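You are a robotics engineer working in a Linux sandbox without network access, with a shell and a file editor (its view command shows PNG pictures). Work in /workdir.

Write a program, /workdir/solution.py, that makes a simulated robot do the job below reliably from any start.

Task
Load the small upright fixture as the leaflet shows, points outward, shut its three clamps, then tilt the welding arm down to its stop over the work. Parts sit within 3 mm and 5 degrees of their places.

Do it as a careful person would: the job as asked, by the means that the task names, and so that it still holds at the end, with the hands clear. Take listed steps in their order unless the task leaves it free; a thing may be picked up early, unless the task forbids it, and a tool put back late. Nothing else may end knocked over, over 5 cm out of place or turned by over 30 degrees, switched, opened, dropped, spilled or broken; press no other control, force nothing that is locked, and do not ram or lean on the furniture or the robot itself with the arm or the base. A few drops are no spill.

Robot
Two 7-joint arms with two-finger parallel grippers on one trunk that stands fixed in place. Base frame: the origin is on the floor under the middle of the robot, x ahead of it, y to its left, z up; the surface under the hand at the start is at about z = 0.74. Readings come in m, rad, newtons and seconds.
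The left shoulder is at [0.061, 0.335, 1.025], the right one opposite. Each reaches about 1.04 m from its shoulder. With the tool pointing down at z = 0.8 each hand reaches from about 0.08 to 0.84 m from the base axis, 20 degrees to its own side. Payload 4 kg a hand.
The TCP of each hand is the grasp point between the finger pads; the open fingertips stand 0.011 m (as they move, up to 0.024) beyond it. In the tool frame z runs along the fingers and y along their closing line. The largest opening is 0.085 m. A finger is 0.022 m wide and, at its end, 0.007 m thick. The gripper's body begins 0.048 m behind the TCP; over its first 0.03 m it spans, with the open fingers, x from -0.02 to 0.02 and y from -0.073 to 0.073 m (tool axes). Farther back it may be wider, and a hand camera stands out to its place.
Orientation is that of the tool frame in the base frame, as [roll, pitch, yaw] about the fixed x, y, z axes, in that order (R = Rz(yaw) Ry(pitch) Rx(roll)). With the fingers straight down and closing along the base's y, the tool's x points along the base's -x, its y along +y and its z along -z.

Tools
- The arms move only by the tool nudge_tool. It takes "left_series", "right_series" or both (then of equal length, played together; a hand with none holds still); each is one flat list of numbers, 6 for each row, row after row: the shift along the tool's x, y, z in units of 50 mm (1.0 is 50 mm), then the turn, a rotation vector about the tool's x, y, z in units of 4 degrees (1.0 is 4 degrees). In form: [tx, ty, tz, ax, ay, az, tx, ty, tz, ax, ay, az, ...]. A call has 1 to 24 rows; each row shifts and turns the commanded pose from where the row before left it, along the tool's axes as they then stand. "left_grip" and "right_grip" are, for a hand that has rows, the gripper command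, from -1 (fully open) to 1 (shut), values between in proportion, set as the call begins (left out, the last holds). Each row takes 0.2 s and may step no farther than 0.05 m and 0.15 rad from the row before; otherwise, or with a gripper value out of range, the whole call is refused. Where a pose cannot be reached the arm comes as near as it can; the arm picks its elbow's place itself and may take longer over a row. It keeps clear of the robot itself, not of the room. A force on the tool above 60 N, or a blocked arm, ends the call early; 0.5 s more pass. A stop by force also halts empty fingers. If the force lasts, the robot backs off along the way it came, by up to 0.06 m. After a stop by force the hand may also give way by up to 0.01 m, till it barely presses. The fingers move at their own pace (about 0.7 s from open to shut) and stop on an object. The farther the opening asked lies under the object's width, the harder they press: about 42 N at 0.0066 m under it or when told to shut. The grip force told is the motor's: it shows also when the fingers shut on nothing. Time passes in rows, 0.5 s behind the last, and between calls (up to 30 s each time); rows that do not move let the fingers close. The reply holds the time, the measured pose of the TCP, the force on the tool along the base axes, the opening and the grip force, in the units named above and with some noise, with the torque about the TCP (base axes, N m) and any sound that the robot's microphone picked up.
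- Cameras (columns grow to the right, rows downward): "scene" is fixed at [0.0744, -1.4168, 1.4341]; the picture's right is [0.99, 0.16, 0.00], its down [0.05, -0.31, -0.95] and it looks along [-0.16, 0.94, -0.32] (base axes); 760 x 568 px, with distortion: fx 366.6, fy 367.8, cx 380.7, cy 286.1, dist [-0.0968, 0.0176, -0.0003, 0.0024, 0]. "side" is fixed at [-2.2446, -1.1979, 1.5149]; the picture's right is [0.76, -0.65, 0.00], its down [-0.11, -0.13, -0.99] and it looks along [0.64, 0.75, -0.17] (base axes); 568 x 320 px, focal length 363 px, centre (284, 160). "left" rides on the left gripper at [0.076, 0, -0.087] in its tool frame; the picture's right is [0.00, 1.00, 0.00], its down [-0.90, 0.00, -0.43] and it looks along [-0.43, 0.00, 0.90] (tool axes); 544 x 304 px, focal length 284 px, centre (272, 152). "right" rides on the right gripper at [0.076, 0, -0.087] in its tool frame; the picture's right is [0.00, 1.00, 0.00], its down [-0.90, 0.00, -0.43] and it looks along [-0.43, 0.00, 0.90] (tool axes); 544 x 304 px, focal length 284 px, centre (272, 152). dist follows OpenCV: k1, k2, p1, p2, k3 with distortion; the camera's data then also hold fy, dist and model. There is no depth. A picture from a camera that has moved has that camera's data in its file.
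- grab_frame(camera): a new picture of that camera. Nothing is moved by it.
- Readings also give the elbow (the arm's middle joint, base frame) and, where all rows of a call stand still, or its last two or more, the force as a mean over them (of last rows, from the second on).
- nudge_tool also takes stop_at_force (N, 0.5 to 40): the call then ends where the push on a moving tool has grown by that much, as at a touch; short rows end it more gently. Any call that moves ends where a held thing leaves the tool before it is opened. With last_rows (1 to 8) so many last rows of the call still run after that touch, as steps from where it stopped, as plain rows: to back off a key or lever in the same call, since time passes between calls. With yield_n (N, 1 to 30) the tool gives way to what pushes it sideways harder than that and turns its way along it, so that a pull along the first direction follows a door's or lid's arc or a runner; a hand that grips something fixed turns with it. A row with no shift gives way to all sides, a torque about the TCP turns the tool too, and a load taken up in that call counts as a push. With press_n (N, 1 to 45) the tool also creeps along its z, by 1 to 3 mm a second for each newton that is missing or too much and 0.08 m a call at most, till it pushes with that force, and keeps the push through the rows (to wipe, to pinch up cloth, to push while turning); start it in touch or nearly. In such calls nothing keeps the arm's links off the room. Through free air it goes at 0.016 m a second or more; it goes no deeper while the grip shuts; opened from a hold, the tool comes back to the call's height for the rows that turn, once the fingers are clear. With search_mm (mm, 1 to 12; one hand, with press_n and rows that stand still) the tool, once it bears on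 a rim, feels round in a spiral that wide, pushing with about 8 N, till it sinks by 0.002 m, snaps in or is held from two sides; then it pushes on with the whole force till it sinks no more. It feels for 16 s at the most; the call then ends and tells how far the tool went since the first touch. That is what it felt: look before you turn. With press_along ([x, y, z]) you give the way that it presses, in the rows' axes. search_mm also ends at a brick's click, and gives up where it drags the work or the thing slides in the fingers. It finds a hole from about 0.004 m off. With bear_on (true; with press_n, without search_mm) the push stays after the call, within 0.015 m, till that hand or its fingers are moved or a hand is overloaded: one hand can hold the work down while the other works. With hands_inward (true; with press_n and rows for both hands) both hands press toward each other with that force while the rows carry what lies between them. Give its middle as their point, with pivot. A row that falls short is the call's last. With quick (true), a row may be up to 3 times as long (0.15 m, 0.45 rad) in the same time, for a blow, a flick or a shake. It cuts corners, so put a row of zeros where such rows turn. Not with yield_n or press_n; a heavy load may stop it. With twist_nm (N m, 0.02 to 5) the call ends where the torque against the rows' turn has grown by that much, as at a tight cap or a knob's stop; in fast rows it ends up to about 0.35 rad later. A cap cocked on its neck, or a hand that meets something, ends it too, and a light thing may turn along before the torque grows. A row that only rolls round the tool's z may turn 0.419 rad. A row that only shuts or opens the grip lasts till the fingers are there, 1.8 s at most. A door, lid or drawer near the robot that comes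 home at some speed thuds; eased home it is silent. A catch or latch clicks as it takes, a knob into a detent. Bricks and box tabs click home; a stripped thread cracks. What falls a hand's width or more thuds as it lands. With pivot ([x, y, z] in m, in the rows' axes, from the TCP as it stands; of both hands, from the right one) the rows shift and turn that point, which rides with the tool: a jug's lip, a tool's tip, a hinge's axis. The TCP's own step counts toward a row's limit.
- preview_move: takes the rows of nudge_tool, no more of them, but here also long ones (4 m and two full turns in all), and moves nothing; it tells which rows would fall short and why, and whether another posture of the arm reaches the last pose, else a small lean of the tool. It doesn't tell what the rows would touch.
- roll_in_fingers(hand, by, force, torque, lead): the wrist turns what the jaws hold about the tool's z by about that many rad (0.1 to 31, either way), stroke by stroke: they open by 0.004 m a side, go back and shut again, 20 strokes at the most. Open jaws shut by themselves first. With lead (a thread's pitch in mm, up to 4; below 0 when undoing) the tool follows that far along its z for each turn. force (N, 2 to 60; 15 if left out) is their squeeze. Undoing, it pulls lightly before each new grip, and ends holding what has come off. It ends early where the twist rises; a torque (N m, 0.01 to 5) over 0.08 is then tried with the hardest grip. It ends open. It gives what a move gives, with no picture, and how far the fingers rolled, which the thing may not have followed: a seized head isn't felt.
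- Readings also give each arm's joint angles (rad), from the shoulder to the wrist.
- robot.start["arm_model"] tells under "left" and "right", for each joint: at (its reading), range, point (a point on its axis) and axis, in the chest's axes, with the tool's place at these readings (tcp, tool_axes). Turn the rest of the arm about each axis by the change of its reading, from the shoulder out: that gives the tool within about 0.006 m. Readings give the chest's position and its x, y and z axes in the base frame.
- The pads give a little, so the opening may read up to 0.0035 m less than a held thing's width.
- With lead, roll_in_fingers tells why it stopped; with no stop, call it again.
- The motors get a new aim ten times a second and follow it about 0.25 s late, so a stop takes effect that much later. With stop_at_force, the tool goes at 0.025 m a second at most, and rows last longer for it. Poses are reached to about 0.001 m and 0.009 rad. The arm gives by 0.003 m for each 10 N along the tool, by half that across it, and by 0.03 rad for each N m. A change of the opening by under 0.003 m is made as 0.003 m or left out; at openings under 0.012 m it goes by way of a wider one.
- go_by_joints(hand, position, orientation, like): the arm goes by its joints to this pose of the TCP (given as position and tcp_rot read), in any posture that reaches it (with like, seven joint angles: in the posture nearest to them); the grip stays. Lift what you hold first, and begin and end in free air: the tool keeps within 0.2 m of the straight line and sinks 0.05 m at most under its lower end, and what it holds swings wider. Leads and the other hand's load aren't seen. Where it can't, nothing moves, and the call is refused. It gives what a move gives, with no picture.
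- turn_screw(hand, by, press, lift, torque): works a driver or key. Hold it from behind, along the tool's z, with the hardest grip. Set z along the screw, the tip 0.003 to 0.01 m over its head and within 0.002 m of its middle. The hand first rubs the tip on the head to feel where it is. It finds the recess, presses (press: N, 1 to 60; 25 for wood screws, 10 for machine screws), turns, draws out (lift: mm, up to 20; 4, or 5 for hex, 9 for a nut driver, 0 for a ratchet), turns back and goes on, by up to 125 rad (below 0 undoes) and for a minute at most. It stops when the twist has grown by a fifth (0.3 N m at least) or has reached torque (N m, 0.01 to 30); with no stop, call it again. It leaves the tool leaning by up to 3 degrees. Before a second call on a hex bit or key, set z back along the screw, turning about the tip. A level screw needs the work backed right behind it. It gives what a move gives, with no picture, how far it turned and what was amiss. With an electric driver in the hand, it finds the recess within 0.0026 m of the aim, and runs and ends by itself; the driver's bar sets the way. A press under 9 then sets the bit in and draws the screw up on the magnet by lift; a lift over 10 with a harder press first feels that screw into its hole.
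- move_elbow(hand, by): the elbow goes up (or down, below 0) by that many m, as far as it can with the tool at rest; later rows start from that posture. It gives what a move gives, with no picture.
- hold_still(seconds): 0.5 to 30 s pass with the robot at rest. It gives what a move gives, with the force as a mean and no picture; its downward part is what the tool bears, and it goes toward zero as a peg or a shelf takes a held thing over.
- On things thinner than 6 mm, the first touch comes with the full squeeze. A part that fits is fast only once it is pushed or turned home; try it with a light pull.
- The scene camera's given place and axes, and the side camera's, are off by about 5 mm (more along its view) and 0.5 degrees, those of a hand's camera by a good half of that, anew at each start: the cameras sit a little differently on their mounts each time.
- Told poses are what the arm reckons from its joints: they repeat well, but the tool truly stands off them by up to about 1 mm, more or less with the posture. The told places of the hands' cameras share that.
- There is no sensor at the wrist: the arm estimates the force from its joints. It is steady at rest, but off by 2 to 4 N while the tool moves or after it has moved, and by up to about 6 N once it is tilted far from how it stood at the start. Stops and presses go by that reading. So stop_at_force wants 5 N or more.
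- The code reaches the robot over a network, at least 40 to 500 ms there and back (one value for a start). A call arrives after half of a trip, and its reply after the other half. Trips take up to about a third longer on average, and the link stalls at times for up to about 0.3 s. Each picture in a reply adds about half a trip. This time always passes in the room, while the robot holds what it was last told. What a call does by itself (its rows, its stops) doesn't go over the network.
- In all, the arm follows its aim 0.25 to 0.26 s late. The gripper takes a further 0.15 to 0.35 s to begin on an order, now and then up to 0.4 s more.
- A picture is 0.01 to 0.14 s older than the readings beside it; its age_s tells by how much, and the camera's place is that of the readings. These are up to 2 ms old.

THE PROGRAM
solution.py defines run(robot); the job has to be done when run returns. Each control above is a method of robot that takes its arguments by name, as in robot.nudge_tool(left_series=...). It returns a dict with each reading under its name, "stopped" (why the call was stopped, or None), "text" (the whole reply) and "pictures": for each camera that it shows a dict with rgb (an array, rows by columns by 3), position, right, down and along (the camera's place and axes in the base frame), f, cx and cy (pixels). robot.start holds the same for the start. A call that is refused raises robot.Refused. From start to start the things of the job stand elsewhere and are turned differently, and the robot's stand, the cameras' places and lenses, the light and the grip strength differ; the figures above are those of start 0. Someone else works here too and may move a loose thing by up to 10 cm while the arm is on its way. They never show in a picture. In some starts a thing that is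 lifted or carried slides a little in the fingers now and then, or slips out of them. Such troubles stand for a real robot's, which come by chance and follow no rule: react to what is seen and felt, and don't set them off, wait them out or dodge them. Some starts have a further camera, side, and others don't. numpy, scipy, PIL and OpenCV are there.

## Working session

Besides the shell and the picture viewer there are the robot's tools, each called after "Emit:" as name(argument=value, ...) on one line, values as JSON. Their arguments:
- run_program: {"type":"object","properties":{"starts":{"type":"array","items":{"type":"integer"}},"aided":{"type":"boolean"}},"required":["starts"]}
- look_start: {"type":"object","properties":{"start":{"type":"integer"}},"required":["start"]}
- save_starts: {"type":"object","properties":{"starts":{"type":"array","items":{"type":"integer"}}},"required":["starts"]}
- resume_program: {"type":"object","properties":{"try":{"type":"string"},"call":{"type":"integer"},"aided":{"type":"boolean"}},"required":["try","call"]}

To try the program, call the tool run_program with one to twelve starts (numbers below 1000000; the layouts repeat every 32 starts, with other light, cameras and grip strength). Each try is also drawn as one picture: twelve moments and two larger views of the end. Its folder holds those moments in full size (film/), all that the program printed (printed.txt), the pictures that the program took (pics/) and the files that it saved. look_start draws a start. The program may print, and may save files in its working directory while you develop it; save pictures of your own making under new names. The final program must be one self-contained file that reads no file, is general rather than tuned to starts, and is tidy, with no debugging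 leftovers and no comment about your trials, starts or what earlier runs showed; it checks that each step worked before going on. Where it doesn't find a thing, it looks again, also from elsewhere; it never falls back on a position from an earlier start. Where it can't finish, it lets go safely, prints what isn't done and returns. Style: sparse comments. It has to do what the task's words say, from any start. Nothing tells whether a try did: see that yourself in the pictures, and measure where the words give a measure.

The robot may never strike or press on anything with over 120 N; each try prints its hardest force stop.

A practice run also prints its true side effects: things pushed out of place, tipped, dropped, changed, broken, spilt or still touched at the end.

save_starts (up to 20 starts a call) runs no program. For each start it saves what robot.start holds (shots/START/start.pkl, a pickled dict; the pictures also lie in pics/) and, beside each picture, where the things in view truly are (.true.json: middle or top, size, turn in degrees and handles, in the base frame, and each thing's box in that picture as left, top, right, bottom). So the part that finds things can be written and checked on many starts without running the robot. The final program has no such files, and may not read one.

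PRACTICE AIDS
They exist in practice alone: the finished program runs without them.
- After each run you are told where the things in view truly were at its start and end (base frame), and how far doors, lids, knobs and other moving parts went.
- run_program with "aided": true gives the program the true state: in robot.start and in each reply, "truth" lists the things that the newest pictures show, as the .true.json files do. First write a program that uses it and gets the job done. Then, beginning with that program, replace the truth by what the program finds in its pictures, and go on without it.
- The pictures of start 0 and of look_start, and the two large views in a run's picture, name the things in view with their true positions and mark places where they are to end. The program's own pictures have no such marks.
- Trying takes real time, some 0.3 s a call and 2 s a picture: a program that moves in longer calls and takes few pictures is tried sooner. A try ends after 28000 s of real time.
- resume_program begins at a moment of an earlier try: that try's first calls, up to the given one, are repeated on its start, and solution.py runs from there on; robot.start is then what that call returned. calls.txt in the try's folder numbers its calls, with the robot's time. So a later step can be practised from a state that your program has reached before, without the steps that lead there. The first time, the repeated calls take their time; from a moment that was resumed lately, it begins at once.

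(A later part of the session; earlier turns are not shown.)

```bash
cd /workdir; cat dev/fit0.py; cat dev/fixfit.py; cat dev/partfit.py; cat dev/mont.py dev/shots.py
```

```text
import pickle,numpy as np,cv2,itertools
from scipy.spatial import ConvexHull
from scipy.spatial.transform import Rotation as Rot
from scipy.optimize import least_squares
np.set_printoptions(precision=2,suppress=True,linewidth=170)
def unit(v): return v/np.linalg.norm(v,axis=-1,keepdims=True)
def box(x0,x1,y0,y1,z0,z1): return np.array(list(itertools.product((x0,x1),(y0,y1),(z0,z1))),float)
def topo(V):
    eq=ConvexHull(V).equations; P=[]
    for e in eq:
        if not any(np.allclose(e,p,atol=1e-5) for p in P): P.append(e)
    P=np.array(P); on=np.abs(V@P[:,:3].T+P[:,3])<1e-5
    E=[(i,j,*np.flatnonzero(on[i]&on[j])) for i in range(len(V)) for j in range(i) if (on[i]&on[j]).sum()==2]
    return P,E
def blocked(X,C,P,eps=0.7):
    d=C-X; L=np.linalg.norm(d,axis=1); d=d/L[:,None]
    a=X@P[:,:3].T+P[:,3]+0.02; b=d@P[:,:3].T
    with np.errstate(all='ignore'): t=-a/b
    lo=np.where(b<0,t,-1e9).max(1); hi=np.where(b>0,t,1e9).min(1)
    return (np.maximum(lo,eps)<np.minimum(hi,L))
def feat(rgb):
    r,g,b=np.moveaxis(rgb.astype(np.float32),2,0)
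    return np.dstack([(r+g+b)/3,(r-b)*0.8,(g-(r+b)/2)])
def proj(cam,X):
    C,R,f=cam; d=(X-C)@R
    return d[...,:2]/d[...,2:]*f+[271.5,151.5]
FM=np.zeros((304,544),np.uint8)
for poly in ([(0,0),(165,0),(170,30),(182,70),(180,100),(168,118),(146,116),(120,95),(95,55),(60,45),(0,40)],[(544,0),(385,0),(378,35),(368,70),(368,100),(375,116),(400,116),(425,95),(450,55),(490,50),(544,45)]):
    cv2.fillPoly(FM,[np.array([(543-u,303-v) for u,v in poly])],1)
FM=cv2.dilate(FM,np.ones((9,9)))
def samples(cam,solids,seg=8,only=None):
    T=[topo(V) for _,V in solids]; out=[]
    for k,((name,V),(P,E)) in enumerate(zip(solids,T)):
        if name.startswith('_') or (only and not name.startswith(only)): continue
        front=P[:,:3]@cam[0]+P[:,3]>0
        for i,j,a,b in E:
            if not(front[a] or front[b]): continue
            if min(((V[[i,j]]-cam[0])@cam[1])[:,2])<30: continue
            L=np.linalg.norm(np.diff(proj(cam,V[[i,j]]),axis=0))
            if L<5: continue
            n=max(1,int(L/seg))
            for t in (np.arange(n)+.5)/n: out.append((k,i,j,t,front[a]!=front[b]))
    out=np.array(out)
    X,D=pts(solids,out); uv=proj(cam,X)
    ok=(uv[:,0]>5)&(uv[:,0]<538)&(uv[:,1]>5)&(uv[:,1]<298)
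    ok[ok]&=FM[uv[ok,1].astype(int),uv[ok,0].astype(int)]==0
    for P,_ in T: ok&=~blocked(X,cam[0],P)
    return out[ok]
def pts(solids,s):
    off=np.cumsum([0]+[len(V) for _,V in solids]); A=np.vstack([V for _,V in solids])
    k=off[s[:,0].astype(int)]; a=A[k+s[:,1].astype(int)]; b=A[k+s[:,2].astype(int)]
    return a+(b-a)*s[:,3:4],unit(b-a)
def measure(F,cam,X,D,rng,sig):
    uv=proj(cam,X); t=unit(proj(cam,X+D*.1)-uv); n=t[:,::-1]*[1,-1]
    s=np.arange(-rng-1,rng+1.01,.25); k=np.array([-2.4,-1.2,0,1.2,2.4])
    G=(uv[:,None,None]+s[None,:,None,None]*n[:,None,None]+k[None,None,:,None]*t[:,None,None]).astype(np.float32)
    I=cv2.remap(F,G[...,0].reshape(len(X),-1),G[...,1].reshape(len(X),-1),cv2.INTER_CUBIC,borderMode=cv2.BORDER_REPLICATE).reshape(len(X),len(s),len(k),-1).mean(2)
    g=np.linalg.norm(I[:,4:]-I[:,:-4],axis=2); s=s[2:-2]
    pk=(g[:,1:-1]>=g[:,:-2])&(g[:,1:-1]>g[:,2:])
    sc=np.where(pk,g[:,1:-1]*np.exp(-.5*(s[1:-1]/sig)**2),0); i=sc.argmax(1)+1; r=np.arange(len(X))
    a,b,c=g[r,i-1],g[r,i],g[r,i+1]; off=s[i]+.25*.5*(a-c)/np.minimum(a-2*b+c,-1e-6)
    w=np.clip((b-2.5)/12,0,1)*(sc.max(1)>0)
    return uv+np.clip(off,-rng-1,rng+1)[:,None]*n,n,w
def draw(rgb,cam,solids,sc=3,g=0.7,col=(0,255,0)):
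    im=cv2.resize((255*(rgb[...,::-1]/255.)**g).astype(np.uint8),None,fx=sc,fy=sc,interpolation=cv2.INTER_CUBIC)
    s=samples(cam,[(n.strip('_'),V) for n,V in solids],seg=2.5); X,_=pts(solids,s)
    for u,v in (proj(cam,X)+.5)*sc-.5: cv2.circle(im,(int(round(u)),int(round(v))),1,col,-1)
    return im[::-1,::-1].copy()
O=np.array([386,-94.7,740])
def camof(p,c,e=np.zeros(6)):
    R=Rot.from_matrix(np.c_[p['right'],p['down'],p['along']]).as_matrix(); C=np.array(p['position'])*1000-O
    return C+R@c[:3]+e[:3],Rot.from_rotvec(np.radians(e[3:])).as_matrix()@R@Rot.from_rotvec(np.radians(c[3:6])).as_matrix(),p['f']*(1+c[6]/100)
def bundle(S,idx,model,P0,free,cal,sched,prior={},per=None,only=None,freecal=True,fixper=False):
    P=dict(P0); F={i:feat(S[i]['pic']['rgb']) for i in idx}; per=per if per is not None else {}
    for i in idx: per.setdefault(i,np.zeros(6))
    for rng,sig in sched:
        sol=model(P); obs=[]
        for i in idx:
            cam=camof(S[i]['pic'],cal[S[i]['hand']],per[i]); s=samples(cam,sol,only=only)
            if not len(s): continue
            X,D=pts(sol,s); obs.append((i,s,*measure(F[i],cam,X,D,rng,sig)))
        def res_view(sol,o,c,e):
            i,s,m,n,w=o; return ((proj(camof(S[i]['pic'],c,e),pts(sol,s)[0])-m)*n).sum(1)
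        nf=len(free); N=nf+14+6*len(obs)
        for it in range(4):
            H=np.zeros((N,N)); b=np.zeros(N); sol=model(P); sols=[model({**P,k:P[k]+.01}) for k in free]; allr=[]
            for vi,o in enumerate(obs):
                h=S[o[0]]['hand']; c=cal[h]; e=per[o[0]]; r=res_view(sol,o,c,e); J=np.zeros((len(r),N))
                for k in range(nf): J[:,k]=(res_view(sols[k],o,c,e)-r)/.01
                for k in range(7): J[:,nf+7*(h=='left')+k]=(res_view(sol,o,c+np.eye(7)[k]*.01,e)-r)/.01
                for k in range(6): J[:,nf+14+6*vi+k]=(res_view(sol,o,c,e+np.eye(6)[k]*.01)-r)/.01
                w=o[4]/(1+(r/(sig*.4))**2); H+=J.T@(J*w[:,None]); b+=J.T@(w*r); allr.append(r[o[4]>.5])
            x=np.r_[[P[k]-P0[k] for k in free],cal['right'],cal['left'],np.concatenate([per[o[0]] for o in obs])]
            sg=np.r_[[prior.get(k,5) for k in free],[3,3,3,.3,.3,.3,1]*2,[.25,.25,.25,.04,.04,.04]*len(obs)]
            if not freecal: sg[nf:nf+14]=1e-5; x[nf:nf+14]=0
            if fixper: sg[nf+14:]=1e-5; x[nf+14:]=0
            H+=np.diag(1/sg**2); b+=x/sg**2; d=-np.linalg.solve(H,b)
            for k in range(nf): P[free[k]]+=d[k]
            cal['right']=cal['right']+d[nf:nf+7]; cal['left']=cal['left']+d[nf+7:nf+14]
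            for vi,o in enumerate(obs): per[o[0]]=per[o[0]]+d[nf+14+6*vi:][:6]
        r=np.concatenate(allr); print(rng,sig,len(r),'mad',round(np.median(np.abs(r)),3),cal['right'],cal['left'])
    sd=np.sqrt(np.diag(np.linalg.inv(H)))
    print({k:(round(float(P[k]),2),round(float(sd[j]),1)) for j,k in enumerate(free)})
    return P,per
import sys; sys.path.insert(0,'dev')
from fit0 import *
S=pickle.load(open('runs/005_start0/shots.pkl','rb'))
P0=dict(ox=0,oy=0,oz=0,yaw=0,bx0=-38,bx1=52,by=170,bz=7,ny=75,nw=33,nz0=21,nz=26,gi=26,go=30,gl=16,gz=30,sx0=-89,sx1=20,sy=27,sz0=63,sz=68,tx0=11,tx1=19,ty=26,tz=84,
 px0=15,px1=23,py0=58,py1=165,pz0=124,pz1=176,kx0=7,kx1=20,ky0=57,ky1=62,kz0=124,kz1=176,qx0=22,qx1=46,qy0=125,qy1=148,qz=172,wx0=55,wx1=151,wy0=-28,wy1=44,wz=5)
def model(P):
    g=type('P',(),P); s=[('base',box(g.bx0,g.bx1,-g.by,g.by,g.oz*0,g.bz)),('shelf',box(g.sx0,g.sx1,-g.sy,g.sy,g.sz0,g.sz)),('ystop',box(g.tx0,g.tx1,-g.ty,g.ty,g.sz,g.tz)),('wbase',box(g.wx0,g.wx1,g.wy0,g.wy1,0,g.wz)),
      ('_mid',box(-88,-22,-16,16,g.sz,92)),('_midl',box(-76,-48,-10,10,g.sz,150)),('_sp',box(-11,11,-11,11,7,63)),('_w',box(105,145,-12,30,5,330))]
    for m in(1,-1):
        M=[1,m,1]; c=np.array([0,g.ny,0])
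        s+=[('nest',(box(-g.nw,g.nw,-g.nw,g.nw,g.nz0,g.nz)+c)*M),('plate',box(g.px0,g.px1,g.py0,g.py1,g.pz0,g.pz1)*M),('yk',box(g.kx0,g.kx1,g.ky0,g.ky1,g.kz0,g.kz1)*M),('post',box(g.qx0,g.qx1,g.qy0,g.qy1,g.bz,g.qz)*M),
            ('_cl',box(-9,15,98,160,136,168)*M),('_lv',box(-70,0,118,152,141,163)*M)]
        for k in range(4): s.append(('ybar',(box(g.gi,g.go,-g.gl,g.gl,g.nz,g.gz)@Rot.from_euler('z',90*k,degrees=True).as_matrix().round().T+c)*M))
    R=Rot.from_euler('z',g.yaw,degrees=True).as_matrix()
    return [(n,V@R.T+[g.ox,g.oy,g.oz]) for n,V in s]
if __name__=='__main__':
    cal={'right':np.zeros(7),'left':np.zeros(7)}
    idx=[0,1,2,3,4,5,6,7,8,12,13,14,15,16,17,18,21,23,24,25,26,27]
    P,per=bundle(S,idx,model,P0,['ox','oy','yaw'],cal,[(6,4),(4,3)])
    P,per=bundle(S,idx,model,P,[k for k in P0 if k!='oz'],cal,[(5,3),(4,2.5),(3,2),(2,1.2),(2,1)],per=per)
    pickle.dump((P,cal,per),open('dev/fix.pkl','wb'))
    cv2.imwrite('/tmp/a.png',np.vstack([draw(S[i]['pic']['rgb'],camof(S[i]['pic'],cal[S[i]['hand']],per[i]),model(P))[:750,300:1500] for i in(1,12)]))
import sys; sys.path.insert(0,'dev')
from fit0 import *
import fixfit
S=fixfit.S
P,cal,per=pickle.load(open('dev/fix.pkl','rb'))
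P.update(fw=25,ft=4,sw=10,sh=15,tw=8,fh=22,f1x=-98,f1y=-224.3,f1a=-101,f2x=150,f2y=-229.3,f2a=168,u1x=-12,u1y=227.7,u1a=2,u2x=-5,u2y=284.7,u2a=-2,uw=12.5,uc=0.8,ul=92.5,us=67.5,cx=-76,cy=-84.3,ca=-90,cw=10,cl=62,cc=.7,bz0=0)
P['nz0']=25;P['sz0']=64;P['wy1']=52; P['wz']=6
def place(V,x,y,a,z=0): return V@Rot.from_euler('z',a,degrees=True).as_matrix().T+[x,y,z]
def sq(w,z): return [(a*w,b*w,z) for a in(-1,1) for b in(-1,1)]
def model(P):
    g=type('P',(),P); s=fixfit.model(P)
    for x,y,a in((g.f1x,g.f1y,g.f1a),(g.f2x,g.f2y,g.f2a)):
        s+=[('foot',place(box(-g.fw,g.fw,-g.fw,g.fw,0,g.ft),x,y,a,g.oz)),('spig',place(np.array(sq(g.sw,g.ft)+sq(g.sw,g.sh)+sq(g.tw,g.fh)),x,y,a,g.oz))]
    for x,y,a in((g.u1x,g.u1y,g.u1a),(g.u2x,g.u2y,g.u2a)):
        w=g.uw;s.append(('up',place(np.array([(e,m*w,z) for m in(-1,1) for z in(12.5-w,12.5+w) for e in(-g.ul,g.ul if m>0 else g.us)]),x,y,a,g.oz)))
    s.append(('cross',place(box(-g.cl,g.cl,-g.cw,g.cw,10-g.cw,10+g.cw),g.cx,g.cy,g.ca,g.oz)))
    return s
idx=[0,1,2,3,4,5,6,7,8,12,13,14,15,16,17,18,19,20,21,22,23,24,25,26,27]
P,per=bundle(S,idx,model,P,[k for k in P if k not in('uc','cc','bz0','nz0','sz0','sx1','fh')],cal,[(4,2.5),(3,2),(2,1.2),(2,1),(2,1)],per=per)
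pickle.dump((P,cal,per),open('dev/fix2.pkl','wb'))
d=lambda i,sc:draw(S[i]['pic']['rgb'],camof(S[i]['pic'],cal[S[i]['hand']],per[i]),model(P),sc)
cv2.imwrite('/tmp/a.png',np.hstack([d(19,5)[420:960,1050:1700],d(23,4)[0:540,650:1450]]))
for i in idx: print(i,per[i],end='; ')
import sys,cv2,numpy as np
# mont.py out scale cols rot files...
out,sc,cols,rot=sys.argv[1],float(sys.argv[2]),int(sys.argv[3]),int(sys.argv[4])
ims=[]
for f in sys.argv[5:]:
    im=cv2.imread(f)
    if rot: im=im[::-1,::-1].copy()
    im=cv2.resize(im,None,fx=sc,fy=sc,interpolation=cv2.INTER_CUBIC if sc>1 else cv2.INTER_AREA)
    cv2.putText(im,f.split('/')[-1][:-4] if 'shots' not in f else f.split('/')[-3],(4,14),0,0.5,(0,255,0),1)
    ims.append(im)
h=max(i.shape[0] for i in ims);w=max(i.shape[1] for i in ims)
rows=(len(ims)+cols-1)//cols
M=np.zeros((rows*h,cols*w,3),np.uint8)
for k,i in enumerate(ims): M[k//cols*h:k//cols*h+i.shape[0],k%cols*w:k%cols*w+i.shape[1]]=i
cv2.imwrite(out,M)
import sys,pickle,cv2,numpy as np
# shots.py pkl out scale cols idx...
S=pickle.load(open(sys.argv[1],'rb'));sc=float(sys.argv[3]);cols=int(sys.argv[4]);idx=[int(i) for i in sys.argv[5:]] or range(len(S))
ims=[]
for i in idx:
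    im=cv2.resize(S[i]['pic']['rgb'][::-1,::-1,::-1].copy(),None,fx=sc,fy=sc,interpolation=cv2.INTER_CUBIC if sc>1 else cv2.INTER_AREA)
    cv2.putText(im,str(i)+' '+str(S[i].get('tag','')),(4,16),0,0.6,(0,255,0),1);ims.append(im)
h,w=ims[0].shape[:2];rows=(len(ims)+cols-1)//cols
M=np.zeros((rows*h,cols*w,3),np.uint8)
for k,i in enumerate(ims): M[k//cols*h:k//cols*h+h,k%cols*w:k%cols*w+w]=i
cv2.imwrite(sys.argv[2],M)
```

View /workdir/start0/pics/000_scene.png

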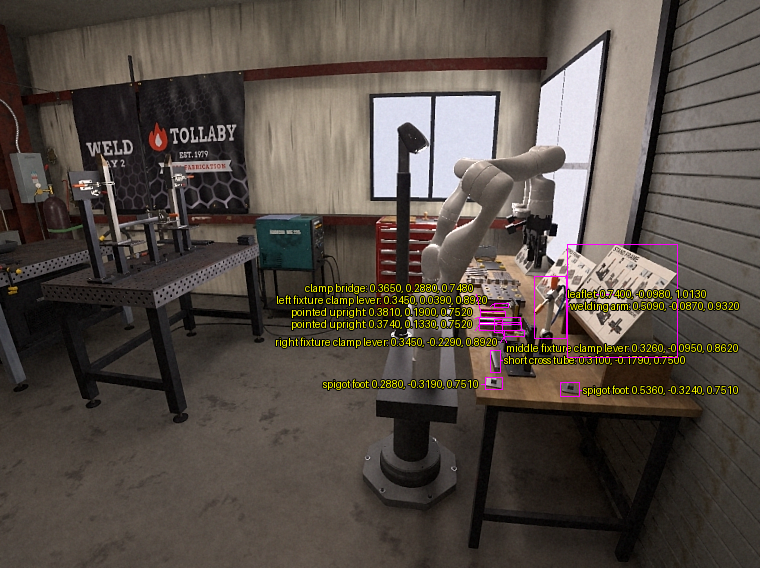

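```bash
cd /workdir; python dev/shots.py runs/005_start0/shots.pkl /tmp/a.png 1 3 0 1 3 5 7 12 15 19 23; cat shots/0/pics/000_right.true.json | head -c 3000; ls shots/0/pics
```

```text
{"time_s": 0.0, "things": [{"name": "spigot foot", "centre": [0.288, -0.319, 0.751], "size": [0.05, 0.05, 0.022], "yaw": -101.0, "tilt": 0, "foot_top_z": [0.74, 0.762], "box": [213, 0, 248, 25]}, {"name": "pointed upright", "centre": [0.374, 0.133, 0.752], "size": [0.025, 0.025, 0.185], "yaw": -88.0, "tilt": 90, "foot_top_z": [0.74, 0.765], "box": [486, 0, 537, 91]}, {"name": "spigot foot", "centre": [0.536, -0.324, 0.751], "size": [0.05, 0.05, 0.022], "yaw": 168.0, "tilt": 0, "foot_top_z": [0.74, 0.762], "box": [222, 134, 252, 163]}, {"name": "pointed upright", "centre": [0.381, 0.19, 0.752], "size": [0.025, 0.025, 0.185], "yaw": -92.0, "tilt": 90, "foot_top_z": [0.74, 0.765], "box": [526, 19, 544, 97]}, {"name": "short cross tube", "centre": [0.31, -0.179, 0.75], "size": [0.124, 0.02, 0.02], "yaw": -90.0, "tilt": 0, "foot_top_z": [0.74, 0.76], "box": [281, 12, 362, 27]}, {"name": "right fixture clamp plunger", "centre": [0.386, -0.212, 0.892], "moves": "slides", "axis": [0.0, -1.0, 0.0], "now": 0.0121, "shut_open": [-0.001, 0.014], "box": [288, 84, 322, 93]}, {"name": "left fixture clamp plunger", "centre": [0.386, 0.023, 0.892], "moves": "slides", "axis": [0.0, 1.0, 0.0], "now": 0.0121, "shut_open": [-0.001, 0.014], "box": [479, 82, 518, 91]}, {"name": "right fixture clamp lever", "centre": [0.345, -0.229, 0.892], "handles": [[0.338, -0.226, 0.892]], "moves": "turns", "axis": [0.0, 0.0, -1.0], "pivot": [0.381, -0.243, 0.892], "now": 98.0, "shut_open": [0.0, 98.0], "box": [281, 33, 305, 82]}, {"name": "left fixture clamp lever", "centre": [0.345, 0.039, 0.892], "handles": [[0.338, 0.037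, 0.892]], "moves": "turns", "axis": [0.0, 0.0, 1.0], "pivot": [0.381, 0.054, 0.892], "now": 98.0, "shut_open": [0.0, 98.0], "box": [513, 31, 531, 85]}, {"name": "welding arm", "centre": [0.509, -0.087, 0.932], "handles": [[0.51, -0.087, 1.033]], "moves": "turns", "axis": [0.0, -1.0, 0.0], "pivot": [0.51, -0.087, 0.825], "now": 0.0, "shut_open": [0.0, 50.0], "box": [364, 136, 473, 267]}, {"name": "middle fixture clamp lever", "centre": [0.326, -0.095, 0.862], "handles": [[0.329, -0.095, 0.87]], "moves": "turns", "axis": [0.0, 1.0, 0.0], "pivot": [0.311, -0.095, 0.827], "now": 98.0, "shut_open": [0.0, 98.0], "box": [390, 17, 412, 45]}, {"name": "middle fixture clamp plunger", "centre": [0.342, -0.095, 0.822], "moves": "slides", "axis": [-1.0, 0.0, 0.0], "now": 0.0121, "shut_open": [-0.001, 0.014], "box": [381, 26, 392, 59]}, {"name": "leaflet", "centre": [0.74, -0.098, 1.013], "size": [0.42, 0.193, 0.265], "yaw": -90.0, "tilt": 0, "foot_top_z": [0.88, 1.145], "box": [239, 241, 510, 304]}, {"name": "star nut", "centre": [0.485, 0.28, 0.751], "size": [0.034, 0.034, 0.022], "yaw": -90.0, "tilt": 0, "foot_top_z": [0.74, 0.762]}, {"name": "clamp bridge", "centre": [0.365, 0.288, 0.748], "size": [0.022, 0.116, 0.016], "yaw": -90.0, "tilt": 0, "foot_top_z": [0.74, 0.756]}]}000_left.json
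000_left.png
000_left.true.json
000_right.json
000_right.png
000_right.true.json
000_scene.json
000_scene.png
000_scene.true.json
000_side.json
000_side.png
000_side.true.json
```

View /tmp/a.png

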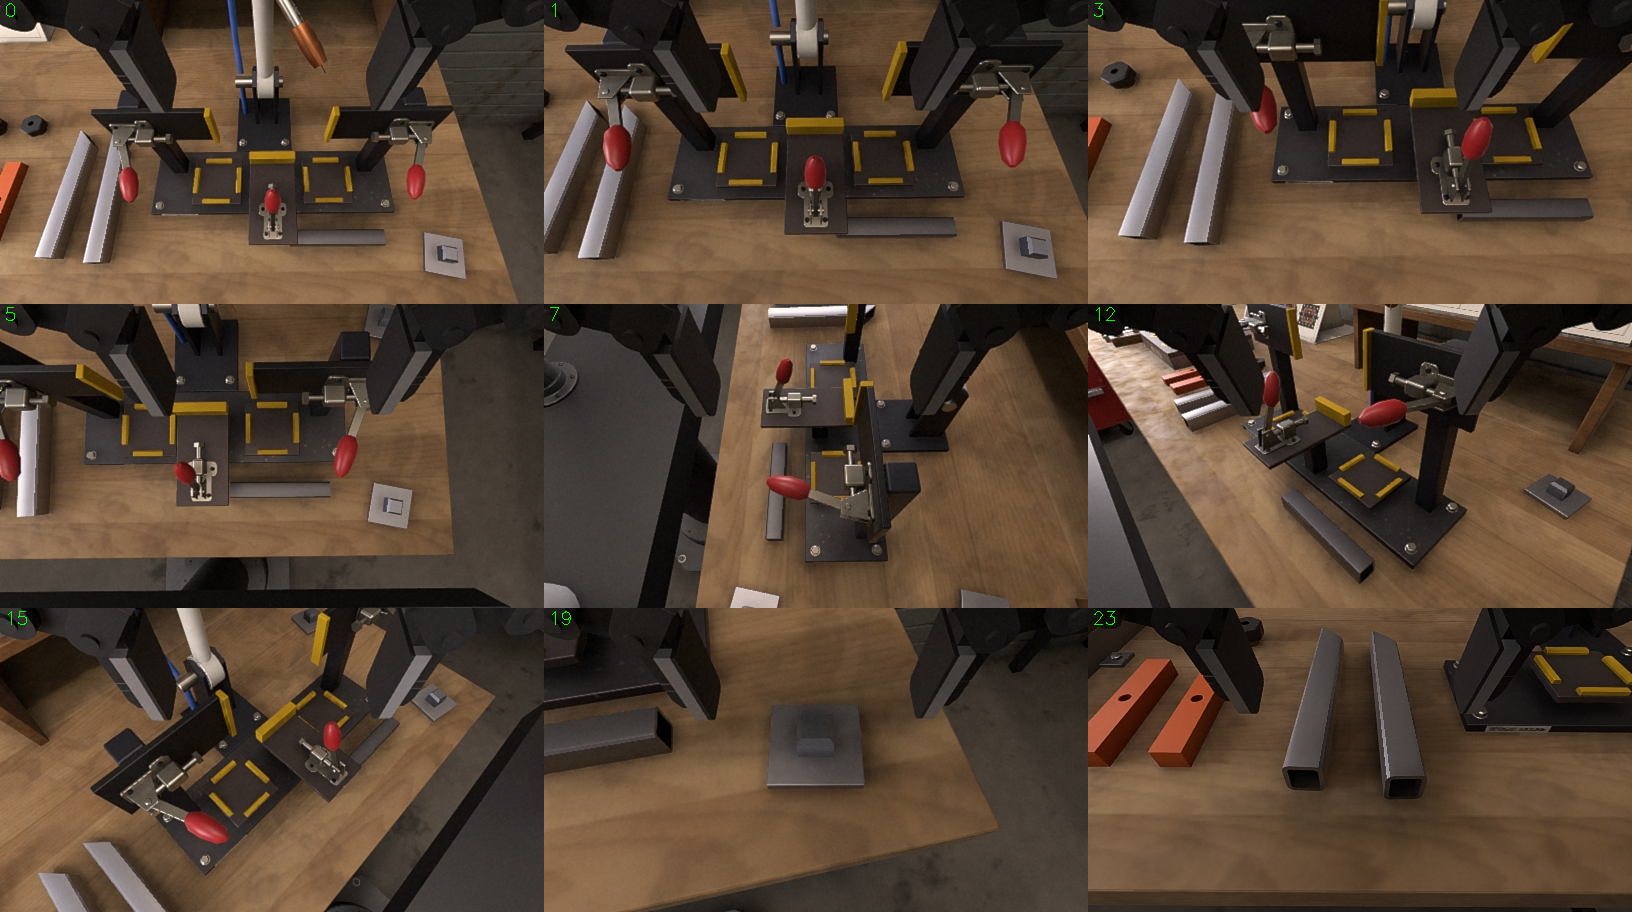

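```bash
cd /workdir; python dev/shots.py runs/005_start0/shots.pkl /tmp/a.png 0.5 6; cat dev/lay.py; python dev/lay.py
```

```text
import json,pickle,glob,sys,numpy as np
for s in sorted(int(x.split('/')[-1]) for x in glob.glob('shots/*')):
    st=pickle.load(open(f'shots/{s}/start.pkl','rb'))
    T=json.load(open(f'shots/{s}/pics/000_right.true.json'))['things']
    print('==',s,list(st['pictures']),st['left_position'],st['right_position'],st['chest position'],st['chest axes'][0], 'f',st['pictures']['left']['f'],st['pictures']['right']['f'])
    for t in sorted(T,key=lambda t:t['name']):
        if 'plunger' in t['name'] or ('lever' in t['name'] and 'middle' not in t['name']): continue
        print('   ',t['name'],t['centre'],t.get('yaw',''),t.get('tilt',''),t.get('axis',''),t.get('pivot',''),t.get('size',''))
== 0 ['scene', 'right', 'left', 'side'] [0.447, 0.1069, 1.1338] [0.3819, -0.2569, 1.1511] [-0.0002, 0.0, 1.0247] [1.0, 0.0004, 0.0] f 283.5 283.5
    clamp bridge [0.365, 0.288, 0.748] -90.0 0   [0.022, 0.116, 0.016]
    leaflet [0.74, -0.098, 1.013] -90.0 0   [0.42, 0.193, 0.265]
    middle fixture clamp lever [0.326, -0.095, 0.862]   [0.0, 1.0, 0.0] [0.311, -0.095, 0.827] 
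    pointed upright [0.374, 0.133, 0.752] -88.0 90   [0.025, 0.025, 0.185]
    pointed upright [0.381, 0.19, 0.752] -92.0 90   [0.025, 0.025, 0.185]
    short cross tube [0.31, -0.179, 0.75] -90.0 0   [0.124, 0.02, 0.02]
    spigot foot [0.288, -0.319, 0.751] -101.0 0   [0.05, 0.05, 0.022]
    spigot foot [0.536, -0.324, 0.751] 168.0 0   [0.05, 0.05, 0.022]
    star nut [0.485, 0.28, 0.751] -90.0 0   [0.034, 0.034, 0.022]
    welding arm [0.509, -0.087, 0.932]   [0.0, -1.0, 0.0] [0.51, -0.087, 0.825] 
== 1 ['scene', 'right', 'left', 'side'] [0.3645, 0.0921, 1.1588] [0.4799, -0.2552, 1.0732] [0.0, 0.0001, 1.0248] [1.0, 0.0004, 0.0] f 283.5 283.5
    leaflet [0.744, -0.095, 1.013] -90.0 0   [0.42, 0.193, 0.265]
    middle fixture clamp lever [0.326, -0.095, 0.862]   [0.0, 1.0, 0.0] [0.311, -0.095, 0.827] 
    pointed upright [0.358, 0.114, 0.752] -87.0 90   [0.025, 0.025, 0.185]
    pointed upright [0.366, 0.191, 0.752] -103.0 90   [0.025, 0.025, 0.185]
    short cross tube [0.283, 0.012, 0.75] -98.0 0   [0.124, 0.02, 0.02]
    spigot foot [0.351, -0.346, 0.751] 37.0 0   [0.05, 0.05, 0.022]
    spigot foot [0.556, -0.221, 0.751] 10.0 0   [0.05, 0.05, 0.022]
    welding arm [0.509, -0.087, 0.932]   [0.0, -1.0, 0.0] [0.51, -0.087, 0.825] 
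== 2 ['scene', 'right', 'left', 'side'] [0.4554, -0.0621, 1.1501] [0.4101, -0.5054, 1.1091] [0.0, 0.0001, 1.0248] [1.0, 0.0, 0.0] f 283.5 283.5
    clamp bridge [0.515, -0.012, 0.748] -90.0 0   [0.022, 0.116, 0.016]
    clamp bridge [0.515, 0.045, 0.748] -90.0 0   [0.022, 0.116, 0.016]
    middle fixture clamp lever [0.476, -0.395, 0.862]   [0.0, 1.0, 0.0] [0.461, -0.395, 0.827] 
    pointed upright [0.624, -0.187, 0.752] -95.0 90   [0.025, 0.025, 0.185]
    pointed upright [0.55, -0.114, 0.752] -99.0 90   [0.025, 0.025, 0.185]
    short cross tube [0.43, -0.392, 0.75] 92.0 0   [0.124, 0.02, 0.02]
    spigot foot [0.658, -0.472, 0.751] 41.0 0   [0.05, 0.05, 0.022]
    spigot foot [0.493, -0.618, 0.751] -136.0 0   [0.05, 0.05, 0.022]
    star nut [0.635, -0.02, 0.751] -90.0 0   [0.034, 0.034, 0.022]
    star nut [0.635, 0.045, 0.751] -90.0 0   [0.034, 0.034, 0.022]
    welding arm [0.659, -0.387, 0.932]   [0.0, -1.0, 0.0] [0.66, -0.387, 0.825] 
== 3 ['scene', 'right', 'left', 'side'] [0.4397, 0.134, 1.0938] [0.4719, -0.2703, 1.0677] [-0.0, -0.0, 1.0248] [1.0, 0.0004, 0.0] f 283.5 283.5
    clamp bridge [0.415, 0.338, 0.748] -90.0 0   [0.022, 0.116, 0.016]
    clamp bridge [0.415, 0.395, 0.748] -90.0 0   [0.022, 0.116, 0.016]
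    leaflet [0.794, -0.045, 1.013] -90.0 0   [0.42, 0.193, 0.265]
    middle fixture clamp lever [0.376, -0.045, 0.862]   [0.0, 1.0, 0.0] [0.361, -0.045, 0.827] 
    pointed upright [0.398, 0.162, 0.752] -87.0 90   [0.025, 0.025, 0.185]
    pointed upright [0.444, 0.241, 0.752] -98.0 90   [0.025, 0.025, 0.185]
    short cross tube [0.324, -0.004, 0.75] 82.0 0   [0.124, 0.02, 0.02]
    spigot foot [0.354, -0.252, 0.751] 50.0 0   [0.05, 0.05, 0.022]
    spigot foot [0.578, -0.215, 0.751] -45.0 0   [0.05, 0.05, 0.022]
    star nut [0.535, 0.33, 0.751] -90.0 0   [0.034, 0.034, 0.022]
    welding arm [0.559, -0.037, 0.932]   [0.0, -1.0, 0.0] [0.56, -0.037, 0.825] 
== 4 ['scene', 'right', 'left', 'side'] [0.4189, 0.1905, 1.068] [0.3535, -0.1282, 1.1527] [0.0, -0.0001, 1.0248] [1.0, 0.0, 0.0] f 283.5 283.5
    clamp bridge [0.365, 0.338, 0.748] -90.0 0   [0.022, 0.116, 0.016]
    clamp bridge [0.365, 0.395, 0.748] -90.0 0   [0.022, 0.116, 0.016]
    middle fixture clamp lever [0.326, -0.045, 0.862]   [0.0, 1.0, 0.0] [0.311, -0.045, 0.827] 
    pointed upright [0.362, 0.179, 0.752] -90.0 90   [0.025, 0.025, 0.185]
    pointed upright [0.372, 0.245, 0.752] -99.0 90   [0.025, 0.025, 0.185]
    short cross tube [0.5, 0.133, 0.75] 102.0 0   [0.124, 0.02, 0.02]
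    spigot foot [0.606, -0.154, 0.751] 120.0 0   [0.05, 0.05, 0.022]
    spigot foot [0.301, -0.263, 0.751] -168.0 0   [0.05, 0.05, 0.022]
    star nut [0.485, 0.33, 0.751] -90.0 0   [0.034, 0.034, 0.022]
    star nut [0.485, 0.395, 0.751] -90.0 0   [0.034, 0.034, 0.022]
    welding arm [0.509, -0.037, 0.932]   [0.0, -1.0, 0.0] [0.51, -0.037, 0.825] 
== 5 ['scene', 'right', 'left', 'side'] [0.4438, 0.1182, 1.0985] [0.4699, -0.2735, 1.0962] [0.0, -0.0, 1.0248] [1.0, 0.0004, 0.0] f 283.5 283.5
    clamp bridge [0.465, 0.288, 0.748] -90.0 0   [0.022, 0.116, 0.016]
    clamp bridge [0.465, 0.345, 0.748] -90.0 0   [0.022, 0.116, 0.016]
    leaflet [0.844, -0.095, 1.013] -90.0 0   [0.42, 0.193, 0.265]
    middle fixture clamp lever [0.426, -0.095, 0.862]   [0.0, 1.0, 0.0] [0.411, -0.095, 0.827] 
    pointed upright [0.497, 0.128, 0.752] -90.0 90   [0.025, 0.025, 0.185]
    pointed upright [0.439, 0.215, 0.752] -92.0 90   [0.025, 0.025, 0.185]
    short cross tube [0.381, -0.011, 0.75] -99.0 0   [0.124, 0.02, 0.02]
    spigot foot [0.377, -0.25, 0.751] -27.0 0   [0.05, 0.05, 0.022]
    spigot foot [0.675, -0.32, 0.751] -111.0 0   [0.05, 0.05, 0.022]
    star nut [0.585, 0.28, 0.751] -90.0 0   [0.034, 0.034, 0.022]
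    welding arm [0.609, -0.087, 0.932]   [0.0, -1.0, 0.0] [0.61, -0.087, 0.825] 
== 6 ['scene', 'right', 'left', 'side'] [0.4767, 0.2605, 1.0681] [0.4397, -0.1348, 1.1272] [0.0, 0.0001, 1.025] [1.0, 0.0, 0.0] f 283.5 283.5
    clamp bridge [0.465, 0.388, 0.748] -90.0 0   [0.022, 0.116, 0.016]
    clamp bridge [0.465, 0.445, 0.748] -90.0 0   [0.022, 0.116, 0.016]
    middle fixture clamp lever [0.426, 0.005, 0.862]   [0.0, 1.0, 0.0] [0.411, 0.005, 0.827] 
    pointed upright [0.48, 0.215, 0.752] -99.0 90   [0.025, 0.025, 0.185]
    pointed upright [0.453, 0.319, 0.752] -104.0 90   [0.025, 0.025, 0.185]
    short cross tube [0.387, 0.097, 0.75] 127.0 0   [0.124, 0.02, 0.02]
    spigot foot [0.622, -0.158, 0.751] 115.0 0   [0.05, 0.05, 0.022]
    spigot foot [0.385, -0.1, 0.751] 46.0 0   [0.05, 0.05, 0.022]
    star nut [0.585, 0.38, 0.751] -90.0 0   [0.034, 0.034, 0.022]
    star nut [0.585, 0.445, 0.751] -90.0 0   [0.034, 0.034, 0.022]
    welding arm [0.609, 0.013, 0.932]   [0.0, -1.0, 0.0] [0.61, 0.013, 0.825] 
== 7 ['scene', 'right', 'left', 'side'] [0.4779, 0.3201, 1.105] [0.3705, -0.0648, 1.1671] [0.0001, 0.0, 1.0249] [1.0, 0.0, 0.0] f 283.5 283.5
    clamp bridge [0.365, 0.338, 0.748] -90.0 0   [0.022, 0.116, 0.016]
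    clamp bridge [0.365, 0.395, 0.748] -90.0 0   [0.022, 0.116, 0.016]
    middle fixture clamp lever [0.326, -0.045, 0.862]   [0.0, 1.0, 0.0] [0.311, -0.045, 0.827] 
    pointed upright [0.349, 0.195, 0.752] -92.0 90   [0.025, 0.025, 0.185]
    pointed upright [0.395, 0.26, 0.752] -100.0 90   [0.025, 0.025, 0.185]
    short cross tube [0.282, 0.089, 0.75] 60.0 0   [0.124, 0.02, 0.02]
    spigot foot [0.264, -0.021, 0.751] -35.0 0   [0.05, 0.05, 0.022]
    spigot foot [0.3, -0.126, 0.751] -163.0 0   [0.05, 0.05, 0.022]
    star nut [0.485, 0.33, 0.751] -90.0 0   [0.034, 0.034, 0.022]
    star nut [0.485, 0.395, 0.751] -90.0 0   [0.034, 0.034, 0.022]
    welding arm [0.509, -0.037, 0.932]   [0.0, -1.0, 0.0] [0.51, -0.037, 0.825] 
== 8 ['scene', 'right', 'left', 'side'] [0.4326, 0.1571, 1.0778] [0.4055, -0.2173, 1.1439] [0.0001, -0.0, 1.0248] [1.0, -0.0002, 0.0] f 283.5 283.5
    leaflet [0.777, -0.346, 1.013] -135.0 0   [0.42, 0.193, 0.265]
    middle fixture clamp lever [0.482, -0.05, 0.862]   [0.71, 0.71, 0.0] [0.471, -0.04, 0.827] 
    pointed upright [0.658, 0.086, 0.752] -140.0 90   [0.025, 0.025, 0.185]
    pointed upright [0.814, 0.048, 0.752] -123.0 90   [0.025, 0.025, 0.185]
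    short cross tube [0.441, -0.011, 0.75] -122.0 0   [0.124, 0.02, 0.02]
    spigot foot [0.284, -0.188, 0.751] -113.0 0   [0.05, 0.05, 0.022]
    spigot foot [0.416, -0.284, 0.751] 38.0 0   [0.05, 0.05, 0.022]
    welding arm [0.617, -0.174, 0.932]   [-0.71, -0.71, 0.0] [0.617, -0.175, 0.825] 
== 9 ['scene', 'right', 'left', 'side'] [0.4284, 0.1678, 1.0636] [0.486, -0.2438, 1.0725] [0.0001, -0.0003, 1.0248] [1.0, 0.0004, 0.0] f 283.5 283.5
    clamp bridge [0.565, 0.338, 0.748] -90.0 0   [0.022, 0.116, 0.016]
    clamp bridge [0.565, 0.395, 0.748] -90.0 0   [0.022, 0.116, 0.016]
    middle fixture clamp lever [0.526, -0.045, 0.862]   [0.0, 1.0, 0.0] [0.511, -0.045, 0.827] 
    pointed upright [0.694, 0.131, 0.752] -126.0 90   [0.025, 0.025, 0.185]
    pointed upright [0.6, 0.242, 0.752] -85.0 90   [0.025, 0.025, 0.185]
    short cross tube [0.515, 0.035, 0.75] -96.0 0   [0.124, 0.02, 0.02]
    spigot foot [0.586, -0.287, 0.751] -175.0 0   [0.05, 0.05, 0.022]
    spigot foot [0.471, -0.089, 0.751] -172.0 0   [0.05, 0.05, 0.022]
    star nut [0.685, 0.33, 0.751] -90.0 0   [0.034, 0.034, 0.022]
    welding arm [0.709, -0.037, 0.932]   [0.0, -1.0, 0.0] [0.71, -0.037, 0.825] 
== 10 ['scene', 'right', 'left', 'side'] [0.4446, 0.1175, 1.0784] [0.4929, -0.2289, 1.0686] [-0.0001, 0.0001, 1.0249] [1.0, 0.0, 0.0] f 283.5 283.5
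    clamp bridge [0.515, 0.338, 0.748] -90.0 0   [0.022, 0.116, 0.016]
    clamp bridge [0.515, 0.395, 0.748] -90.0 0   [0.022, 0.116, 0.016]
    leaflet [0.891, -0.046, 1.013] -90.0 0   [0.42, 0.193, 0.265]
    middle fixture clamp lever [0.476, -0.045, 0.862]   [0.0, 1.0, 0.0] [0.461, -0.045, 0.827] 
    pointed upright [0.552, 0.189, 0.752] -83.0 90   [0.025, 0.025, 0.185]
    pointed upright [0.49, 0.267, 0.752] -79.0 90   [0.025, 0.025, 0.185]
    short cross tube [0.445, -0.114, 0.75] -71.0 0   [0.124, 0.02, 0.02]
    spigot foot [0.719, -0.169, 0.751] -80.0 0   [0.05, 0.05, 0.022]
    spigot foot [0.513, -0.278, 0.751] -100.0 0   [0.05, 0.05, 0.022]
    star nut [0.635, 0.33, 0.751] -90.0 0   [0.034, 0.034, 0.022]
    welding arm [0.659, -0.037, 0.932]   [0.0, -1.0, 0.0] [0.66, -0.037, 0.825] 
== 11 ['scene', 'right', 'left', 'side'] [0.489, 0.2379, 1.0638] [0.3535, -0.1282, 1.1695] [-0.0001, 0.0001, 1.0246] [1.0, 0.0, 0.0] f 283.5 283.5
    clamp bridge [0.365, 0.338, 0.748] -90.0 0   [0.022, 0.116, 0.016]
    clamp bridge [0.365, 0.395, 0.748] -90.0 0   [0.022, 0.116, 0.016]
    middle fixture clamp lever [0.326, -0.045, 0.862]   [0.0, 1.0, 0.0] [0.311, -0.045, 0.827] 
    pointed upright [0.39, 0.179, 0.752] -80.0 90   [0.025, 0.025, 0.185]
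    pointed upright [0.466, 0.269, 0.752] -82.0 90   [0.025, 0.025, 0.185]
    short cross tube [0.283, 0.031, 0.75] -62.0 0   [0.124, 0.02, 0.02]
    spigot foot [0.491, -0.139, 0.751] -8.0 0   [0.05, 0.05, 0.022]
    spigot foot [0.499, -0.272, 0.751] -71.0 0   [0.05, 0.05, 0.022]
    star nut [0.485, 0.33, 0.751] -90.0 0   [0.034, 0.034, 0.022]
    star nut [0.485, 0.395, 0.751] -90.0 0   [0.034, 0.034, 0.022]
    welding arm [0.509, -0.037, 0.932]   [0.0, -1.0, 0.0] [0.51, -0.037, 0.825] 
== 12 ['scene', 'right', 'left', 'side'] [0.3869, 0.2495, 1.1322] [0.4438, -0.1193, 1.0937] [0.0, 0.0, 1.0249] [1.0, 0.0004, 0.0] f 283.5 283.5
    clamp bridge [0.415, 0.388, 0.748] -90.0 0   [0.022, 0.116, 0.016]
    clamp bridge [0.415, 0.445, 0.748] -90.0 0   [0.022, 0.116, 0.016]
    leaflet [0.794, 0.005, 1.013] -90.0 0   [0.42, 0.193, 0.265]
    middle fixture clamp lever [0.376, 0.005, 0.862]   [0.0, 1.0, 0.0] [0.361, 0.005, 0.827] 
    pointed upright [0.511, 0.222, 0.752] -104.0 90   [0.025, 0.025, 0.185]
    pointed upright [0.422, 0.32, 0.752] -83.0 90   [0.025, 0.025, 0.185]
    short cross tube [0.342, 0.129, 0.75] 81.0 0   [0.124, 0.02, 0.02]
    spigot foot [0.336, -0.132, 0.751] 35.0 0   [0.05, 0.05, 0.022]
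    spigot foot [0.473, -0.239, 0.751] -12.0 0   [0.05, 0.05, 0.022]
    star nut [0.535, 0.38, 0.751] -90.0 0   [0.034, 0.034, 0.022]
    welding arm [0.559, 0.013, 0.932]   [0.0, -1.0, 0.0] [0.56, 0.013, 0.825] 
== 13 ['scene', 'right', 'left', 'side'] [0.3978, 0.2303, 1.0939] [0.4111, -0.2056, 1.0908] [0.0001, -0.0, 1.0247] [1.0, 0.0, 0.0] f 283.5 283.5
    clamp bridge [0.415, 0.338, 0.748] -90.0 0   [0.022, 0.116, 0.016]
    clamp bridge [0.415, 0.395, 0.748] -90.0 0   [0.022, 0.116, 0.016]
    middle fixture clamp lever [0.376, -0.045, 0.862]   [0.0, 1.0, 0.0] [0.361, -0.045, 0.827] 
    pointed upright [0.504, 0.179, 0.752] -93.0 90   [0.025, 0.025, 0.185]
    pointed upright [0.466, 0.234, 0.752] -92.0 90   [0.025, 0.025, 0.185]
    short cross tube [0.341, 0.083, 0.75] -108.0 0   [0.124, 0.02, 0.02]
    spigot foot [0.325, -0.124, 0.751] 79.0 0   [0.05, 0.05, 0.022]
    spigot foot [0.374, -0.26, 0.751] -85.0 0   [0.05, 0.05, 0.022]
    star nut [0.535, 0.33, 0.751] -90.0 0   [0.034, 0.034, 0.022]
    star nut [0.535, 0.395, 0.751] -90.0 0   [0.034, 0.034, 0.022]
    welding arm [0.559, -0.037, 0.932]   [0.0, -1.0, 0.0] [0.56, -0.037, 0.825] 
== 14 ['scene', 'right', 'left', 'side'] [0.4238, 0.1792, 1.1081] [0.3926, -0.2391, 1.1622] [-0.0001, -0.0, 1.0247] [1.0, 0.0004, 0.0] f 283.5 283.5
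    clamp bridge [0.465, 0.338, 0.748] -90.0 0   [0.022, 0.116, 0.016]
    clamp bridge [0.465, 0.395, 0.748] -90.0 0   [0.022, 0.116, 0.016]
    middle fixture clamp lever [0.426, -0.045, 0.862]   [0.0, 1.0, 0.0] [0.411, -0.045, 0.827] 
    pointed upright [0.543, 0.177, 0.752] -89.0 90   [0.025, 0.025, 0.185]
    pointed upright [0.564, 0.256, 0.752] -83.0 90   [0.025, 0.025, 0.185]
    short cross tube [0.394, -0.251, 0.75] 92.0 0   [0.124, 0.02, 0.02]
    spigot foot [0.51, -0.276, 0.751] -16.0 0   [0.05, 0.05, 0.022]
    spigot foot [0.665, -0.108, 0.751] 6.0 0   [0.05, 0.05, 0.022]
    star nut [0.585, 0.33, 0.751] -90.0 0   [0.034, 0.034, 0.022]
    star nut [0.585, 0.395, 0.751] -90.0 0   [0.034, 0.034, 0.022]
    welding arm [0.609, -0.037, 0.932]   [0.0, -1.0, 0.0] [0.61, -0.037, 0.825] 
== 15 ['scene', 'right', 'left', 'side'] [0.4566, 0.054, 1.1557] [0.3657, -0.2783, 1.1409] [-0.0001, -0.0002, 1.0248] [1.0, 0.0004, 0.0] f 283.5 283.5
    clamp bridge [0.415, 0.238, 0.748] -90.0 0   [0.022, 0.116, 0.016]
    leaflet [0.794, -0.145, 1.013] -90.0 0   [0.42, 0.193, 0.265]
    middle fixture clamp lever [0.376, -0.145, 0.862]   [0.0, 1.0, 0.0] [0.361, -0.145, 0.827] 
    pointed upright [0.422, 0.071, 0.752] -79.0 90   [0.025, 0.025, 0.185]
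    pointed upright [0.499, 0.168, 0.752] -101.0 90   [0.025, 0.025, 0.185]
    short cross tube [0.326, -0.093, 0.75] 72.0 0   [0.124, 0.02, 0.02]
    spigot foot [0.33, -0.252, 0.751] 68.0 0   [0.05, 0.05, 0.022]
    spigot foot [0.346, -0.363, 0.751] -150.0 0   [0.05, 0.05, 0.022]
    star nut [0.535, 0.23, 0.751] -90.0 0   [0.034, 0.034, 0.022]
    welding arm [0.559, -0.137, 0.932]   [0.0, -1.0, 0.0] [0.56, -0.137, 0.825] 
== 16 ['scene', 'right', 'left', 'side'] [0.419, 0.1902, 1.0982] [0.4085, -0.2114, 1.0968] [-0.0001, -0.0001, 1.0247] [1.0, 0.0004, 0.0] f 283.5 283.5
    clamp bridge [0.465, 0.338, 0.748] -90.0 0   [0.022, 0.116, 0.016]
    clamp bridge [0.465, 0.395, 0.748] -90.0 0   [0.022, 0.116, 0.016]
    middle fixture clamp lever [0.426, -0.045, 0.862]   [0.0, 1.0, 0.0] [0.411, -0.045, 0.827] 
    pointed upright [0.569, 0.153, 0.752] -100.0 90   [0.025, 0.025, 0.185]
    pointed upright [0.516, 0.244, 0.752] -81.0 90   [0.025, 0.025, 0.185]
    short cross tube [0.374, 0.033, 0.75] 107.0 0   [0.124, 0.02, 0.02]
    spigot foot [0.441, -0.262, 0.751] -131.0 0   [0.05, 0.05, 0.022]
    spigot foot [0.616, -0.237, 0.751] 112.0 0   [0.05, 0.05, 0.022]
    star nut [0.585, 0.33, 0.751] -90.0 0   [0.034, 0.034, 0.022]
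    star nut [0.585, 0.395, 0.751] -90.0 0   [0.034, 0.034, 0.022]
    welding arm [0.609, -0.037, 0.932]   [0.0, -1.0, 0.0] [0.61, -0.037, 0.825] 
== 17 ['scene', 'right', 'left', 'side'] [0.3476, 0.1436, 1.1597] [0.4166, -0.1952, 1.1305] [0.0, -0.0001, 1.0248] [1.0, 0.0004, 0.0] f 283.5 283.5
    middle fixture clamp lever [0.476, -0.045, 0.862]   [0.0, 1.0, 0.0] [0.461, -0.045, 0.827] 
    pointed upright [0.543, 0.16, 0.752] -84.0 90   [0.025, 0.025, 0.185]
    pointed upright [0.629, 0.245, 0.752] -93.0 90   [0.025, 0.025, 0.185]
    short cross tube [0.41, 0.05, 0.75] 91.0 0   [0.124, 0.02, 0.02]
    spigot foot [0.429, -0.237, 0.751] 160.0 0   [0.05, 0.05, 0.022]
    spigot foot [0.686, -0.286, 0.751] -19.0 0   [0.05, 0.05, 0.022]
    welding arm [0.659, -0.037, 0.932]   [0.0, -1.0, 0.0] [0.66, -0.037, 0.825] 
== 18 ['scene', 'right', 'left', 'side'] [0.4544, -0.0712, 1.0401] [0.4363, -0.4503, 1.1232] [-0.0001, 0.0001, 1.0249] [1.0, 0.0, 0.0] f 283.5 283.5
    clamp bridge [0.565, 0.038, 0.748] -90.0 0   [0.022, 0.116, 0.016]
    clamp bridge [0.565, 0.095, 0.748] -90.0 0   [0.022, 0.116, 0.016]
    middle fixture clamp lever [0.526, -0.345, 0.862]   [0.0, 1.0, 0.0] [0.511, -0.345, 0.827] 
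    pointed upright [0.605, -0.134, 0.752] -76.0 90   [0.025, 0.025, 0.185]
    pointed upright [0.602, -0.037, 0.752] -85.0 90   [0.025, 0.025, 0.185]
    short cross tube [0.483, -0.34, 0.75] -114.0 0   [0.124, 0.02, 0.02]
    spigot foot [0.695, -0.544, 0.751] -105.0 0   [0.05, 0.05, 0.022]
    spigot foot [0.477, -0.533, 0.751] 23.0 0   [0.05, 0.05, 0.022]
    star nut [0.685, 0.03, 0.751] -90.0 0   [0.034, 0.034, 0.022]
    star nut [0.685, 0.095, 0.751] -90.0 0   [0.034, 0.034, 0.022]
    welding arm [0.709, -0.337, 0.932]   [0.0, -1.0, 0.0] [0.71, -0.337, 0.825] 
== 19 ['scene', 'right', 'left', 'side'] [0.3715, 0.0591, 1.1607] [0.3945, -0.2359, 1.1009] [-0.0, 0.0, 1.0247] [1.0, 0.0004, 0.0] f 283.5 283.5
    middle fixture clamp lever [0.476, -0.095, 0.862]   [0.0, 1.0, 0.0] [0.461, -0.095, 0.827] 
    pointed upright [0.504, 0.12, 0.752] -78.0 90   [0.025, 0.025, 0.185]
    pointed upright [0.565, 0.206, 0.752] -81.0 90   [0.025, 0.025, 0.185]
    short cross tube [0.422, -0.121, 0.75] 106.0 0   [0.124, 0.02, 0.02]
    spigot foot [0.431, -0.248, 0.751] -125.0 0   [0.05, 0.05, 0.022]
    spigot foot [0.646, -0.313, 0.751] 20.0 0   [0.05, 0.05, 0.022]
    welding arm [0.659, -0.087, 0.932]   [0.0, -1.0, 0.0] [0.66, -0.087, 0.825] 
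== 20 ['scene', 'right', 'left', 'side'] [0.4175, 0.1925, 1.1367] [0.4143, -0.2, 1.1654] [-0.0001, 0.0, 1.0249] [1.0, 0.0, 0.0] f 283.5 283.5
    clamp bridge [0.565, 0.338, 0.748] -90.0 0   [0.022, 0.116, 0.016]
    middle fixture clamp lever [0.526, -0.045, 0.862]   [0.0, 1.0, 0.0] [0.511, -0.045, 0.827] 
    pointed upright [0.555, 0.192, 0.752] -93.0 90   [0.025, 0.025, 0.185]
    pointed upright [0.567, 0.25, 0.752] -85.0 90   [0.025, 0.025, 0.185]
    short cross tube [0.498, 0.039, 0.75] -106.0 0   [0.124, 0.02, 0.02]
    spigot foot [0.749, -0.245, 0.751] 120.0 0   [0.05, 0.05, 0.022]
    spigot foot [0.485, -0.287, 0.751] -21.0 0   [0.05, 0.05, 0.022]
    welding arm [0.709, -0.037, 0.932]   [0.0, -1.0, 0.0] [0.71, -0.037, 0.825] 
== 21 ['scene', 'right', 'left', 'side'] [0.447, 0.1087, 1.1219] [0.4021, -0.2232, 1.1227] [0.0002, 0.0001, 1.0247] [1.0, 0.0004, 0.0] f 283.5 283.5
    clamp bridge [0.465, 0.288, 0.748] -90.0 0   [0.022, 0.116, 0.016]
    clamp bridge [0.465, 0.345, 0.748] -90.0 0   [0.022, 0.116, 0.016]
    middle fixture clamp lever [0.426, -0.095, 0.862]   [0.0, 1.0, 0.0] [0.411, -0.095, 0.827] 
    pointed upright [0.465, 0.126, 0.752] -90.0 90   [0.025, 0.025, 0.185]
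    pointed upright [0.44, 0.19, 0.752] -96.0 90   [0.025, 0.025, 0.185]
    short cross tube [0.374, -0.04, 0.75] -66.0 0   [0.124, 0.02, 0.02]
    spigot foot [0.426, -0.327, 0.751] -144.0 0   [0.05, 0.05, 0.022]
    spigot foot [0.583, -0.31, 0.751] 67.0 0   [0.05, 0.05, 0.022]
    star nut [0.585, 0.28, 0.751] -90.0 0   [0.034, 0.034, 0.022]
    welding arm [0.609, -0.087, 0.932]   [0.0, -1.0, 0.0] [0.61, -0.087, 0.825] 
```

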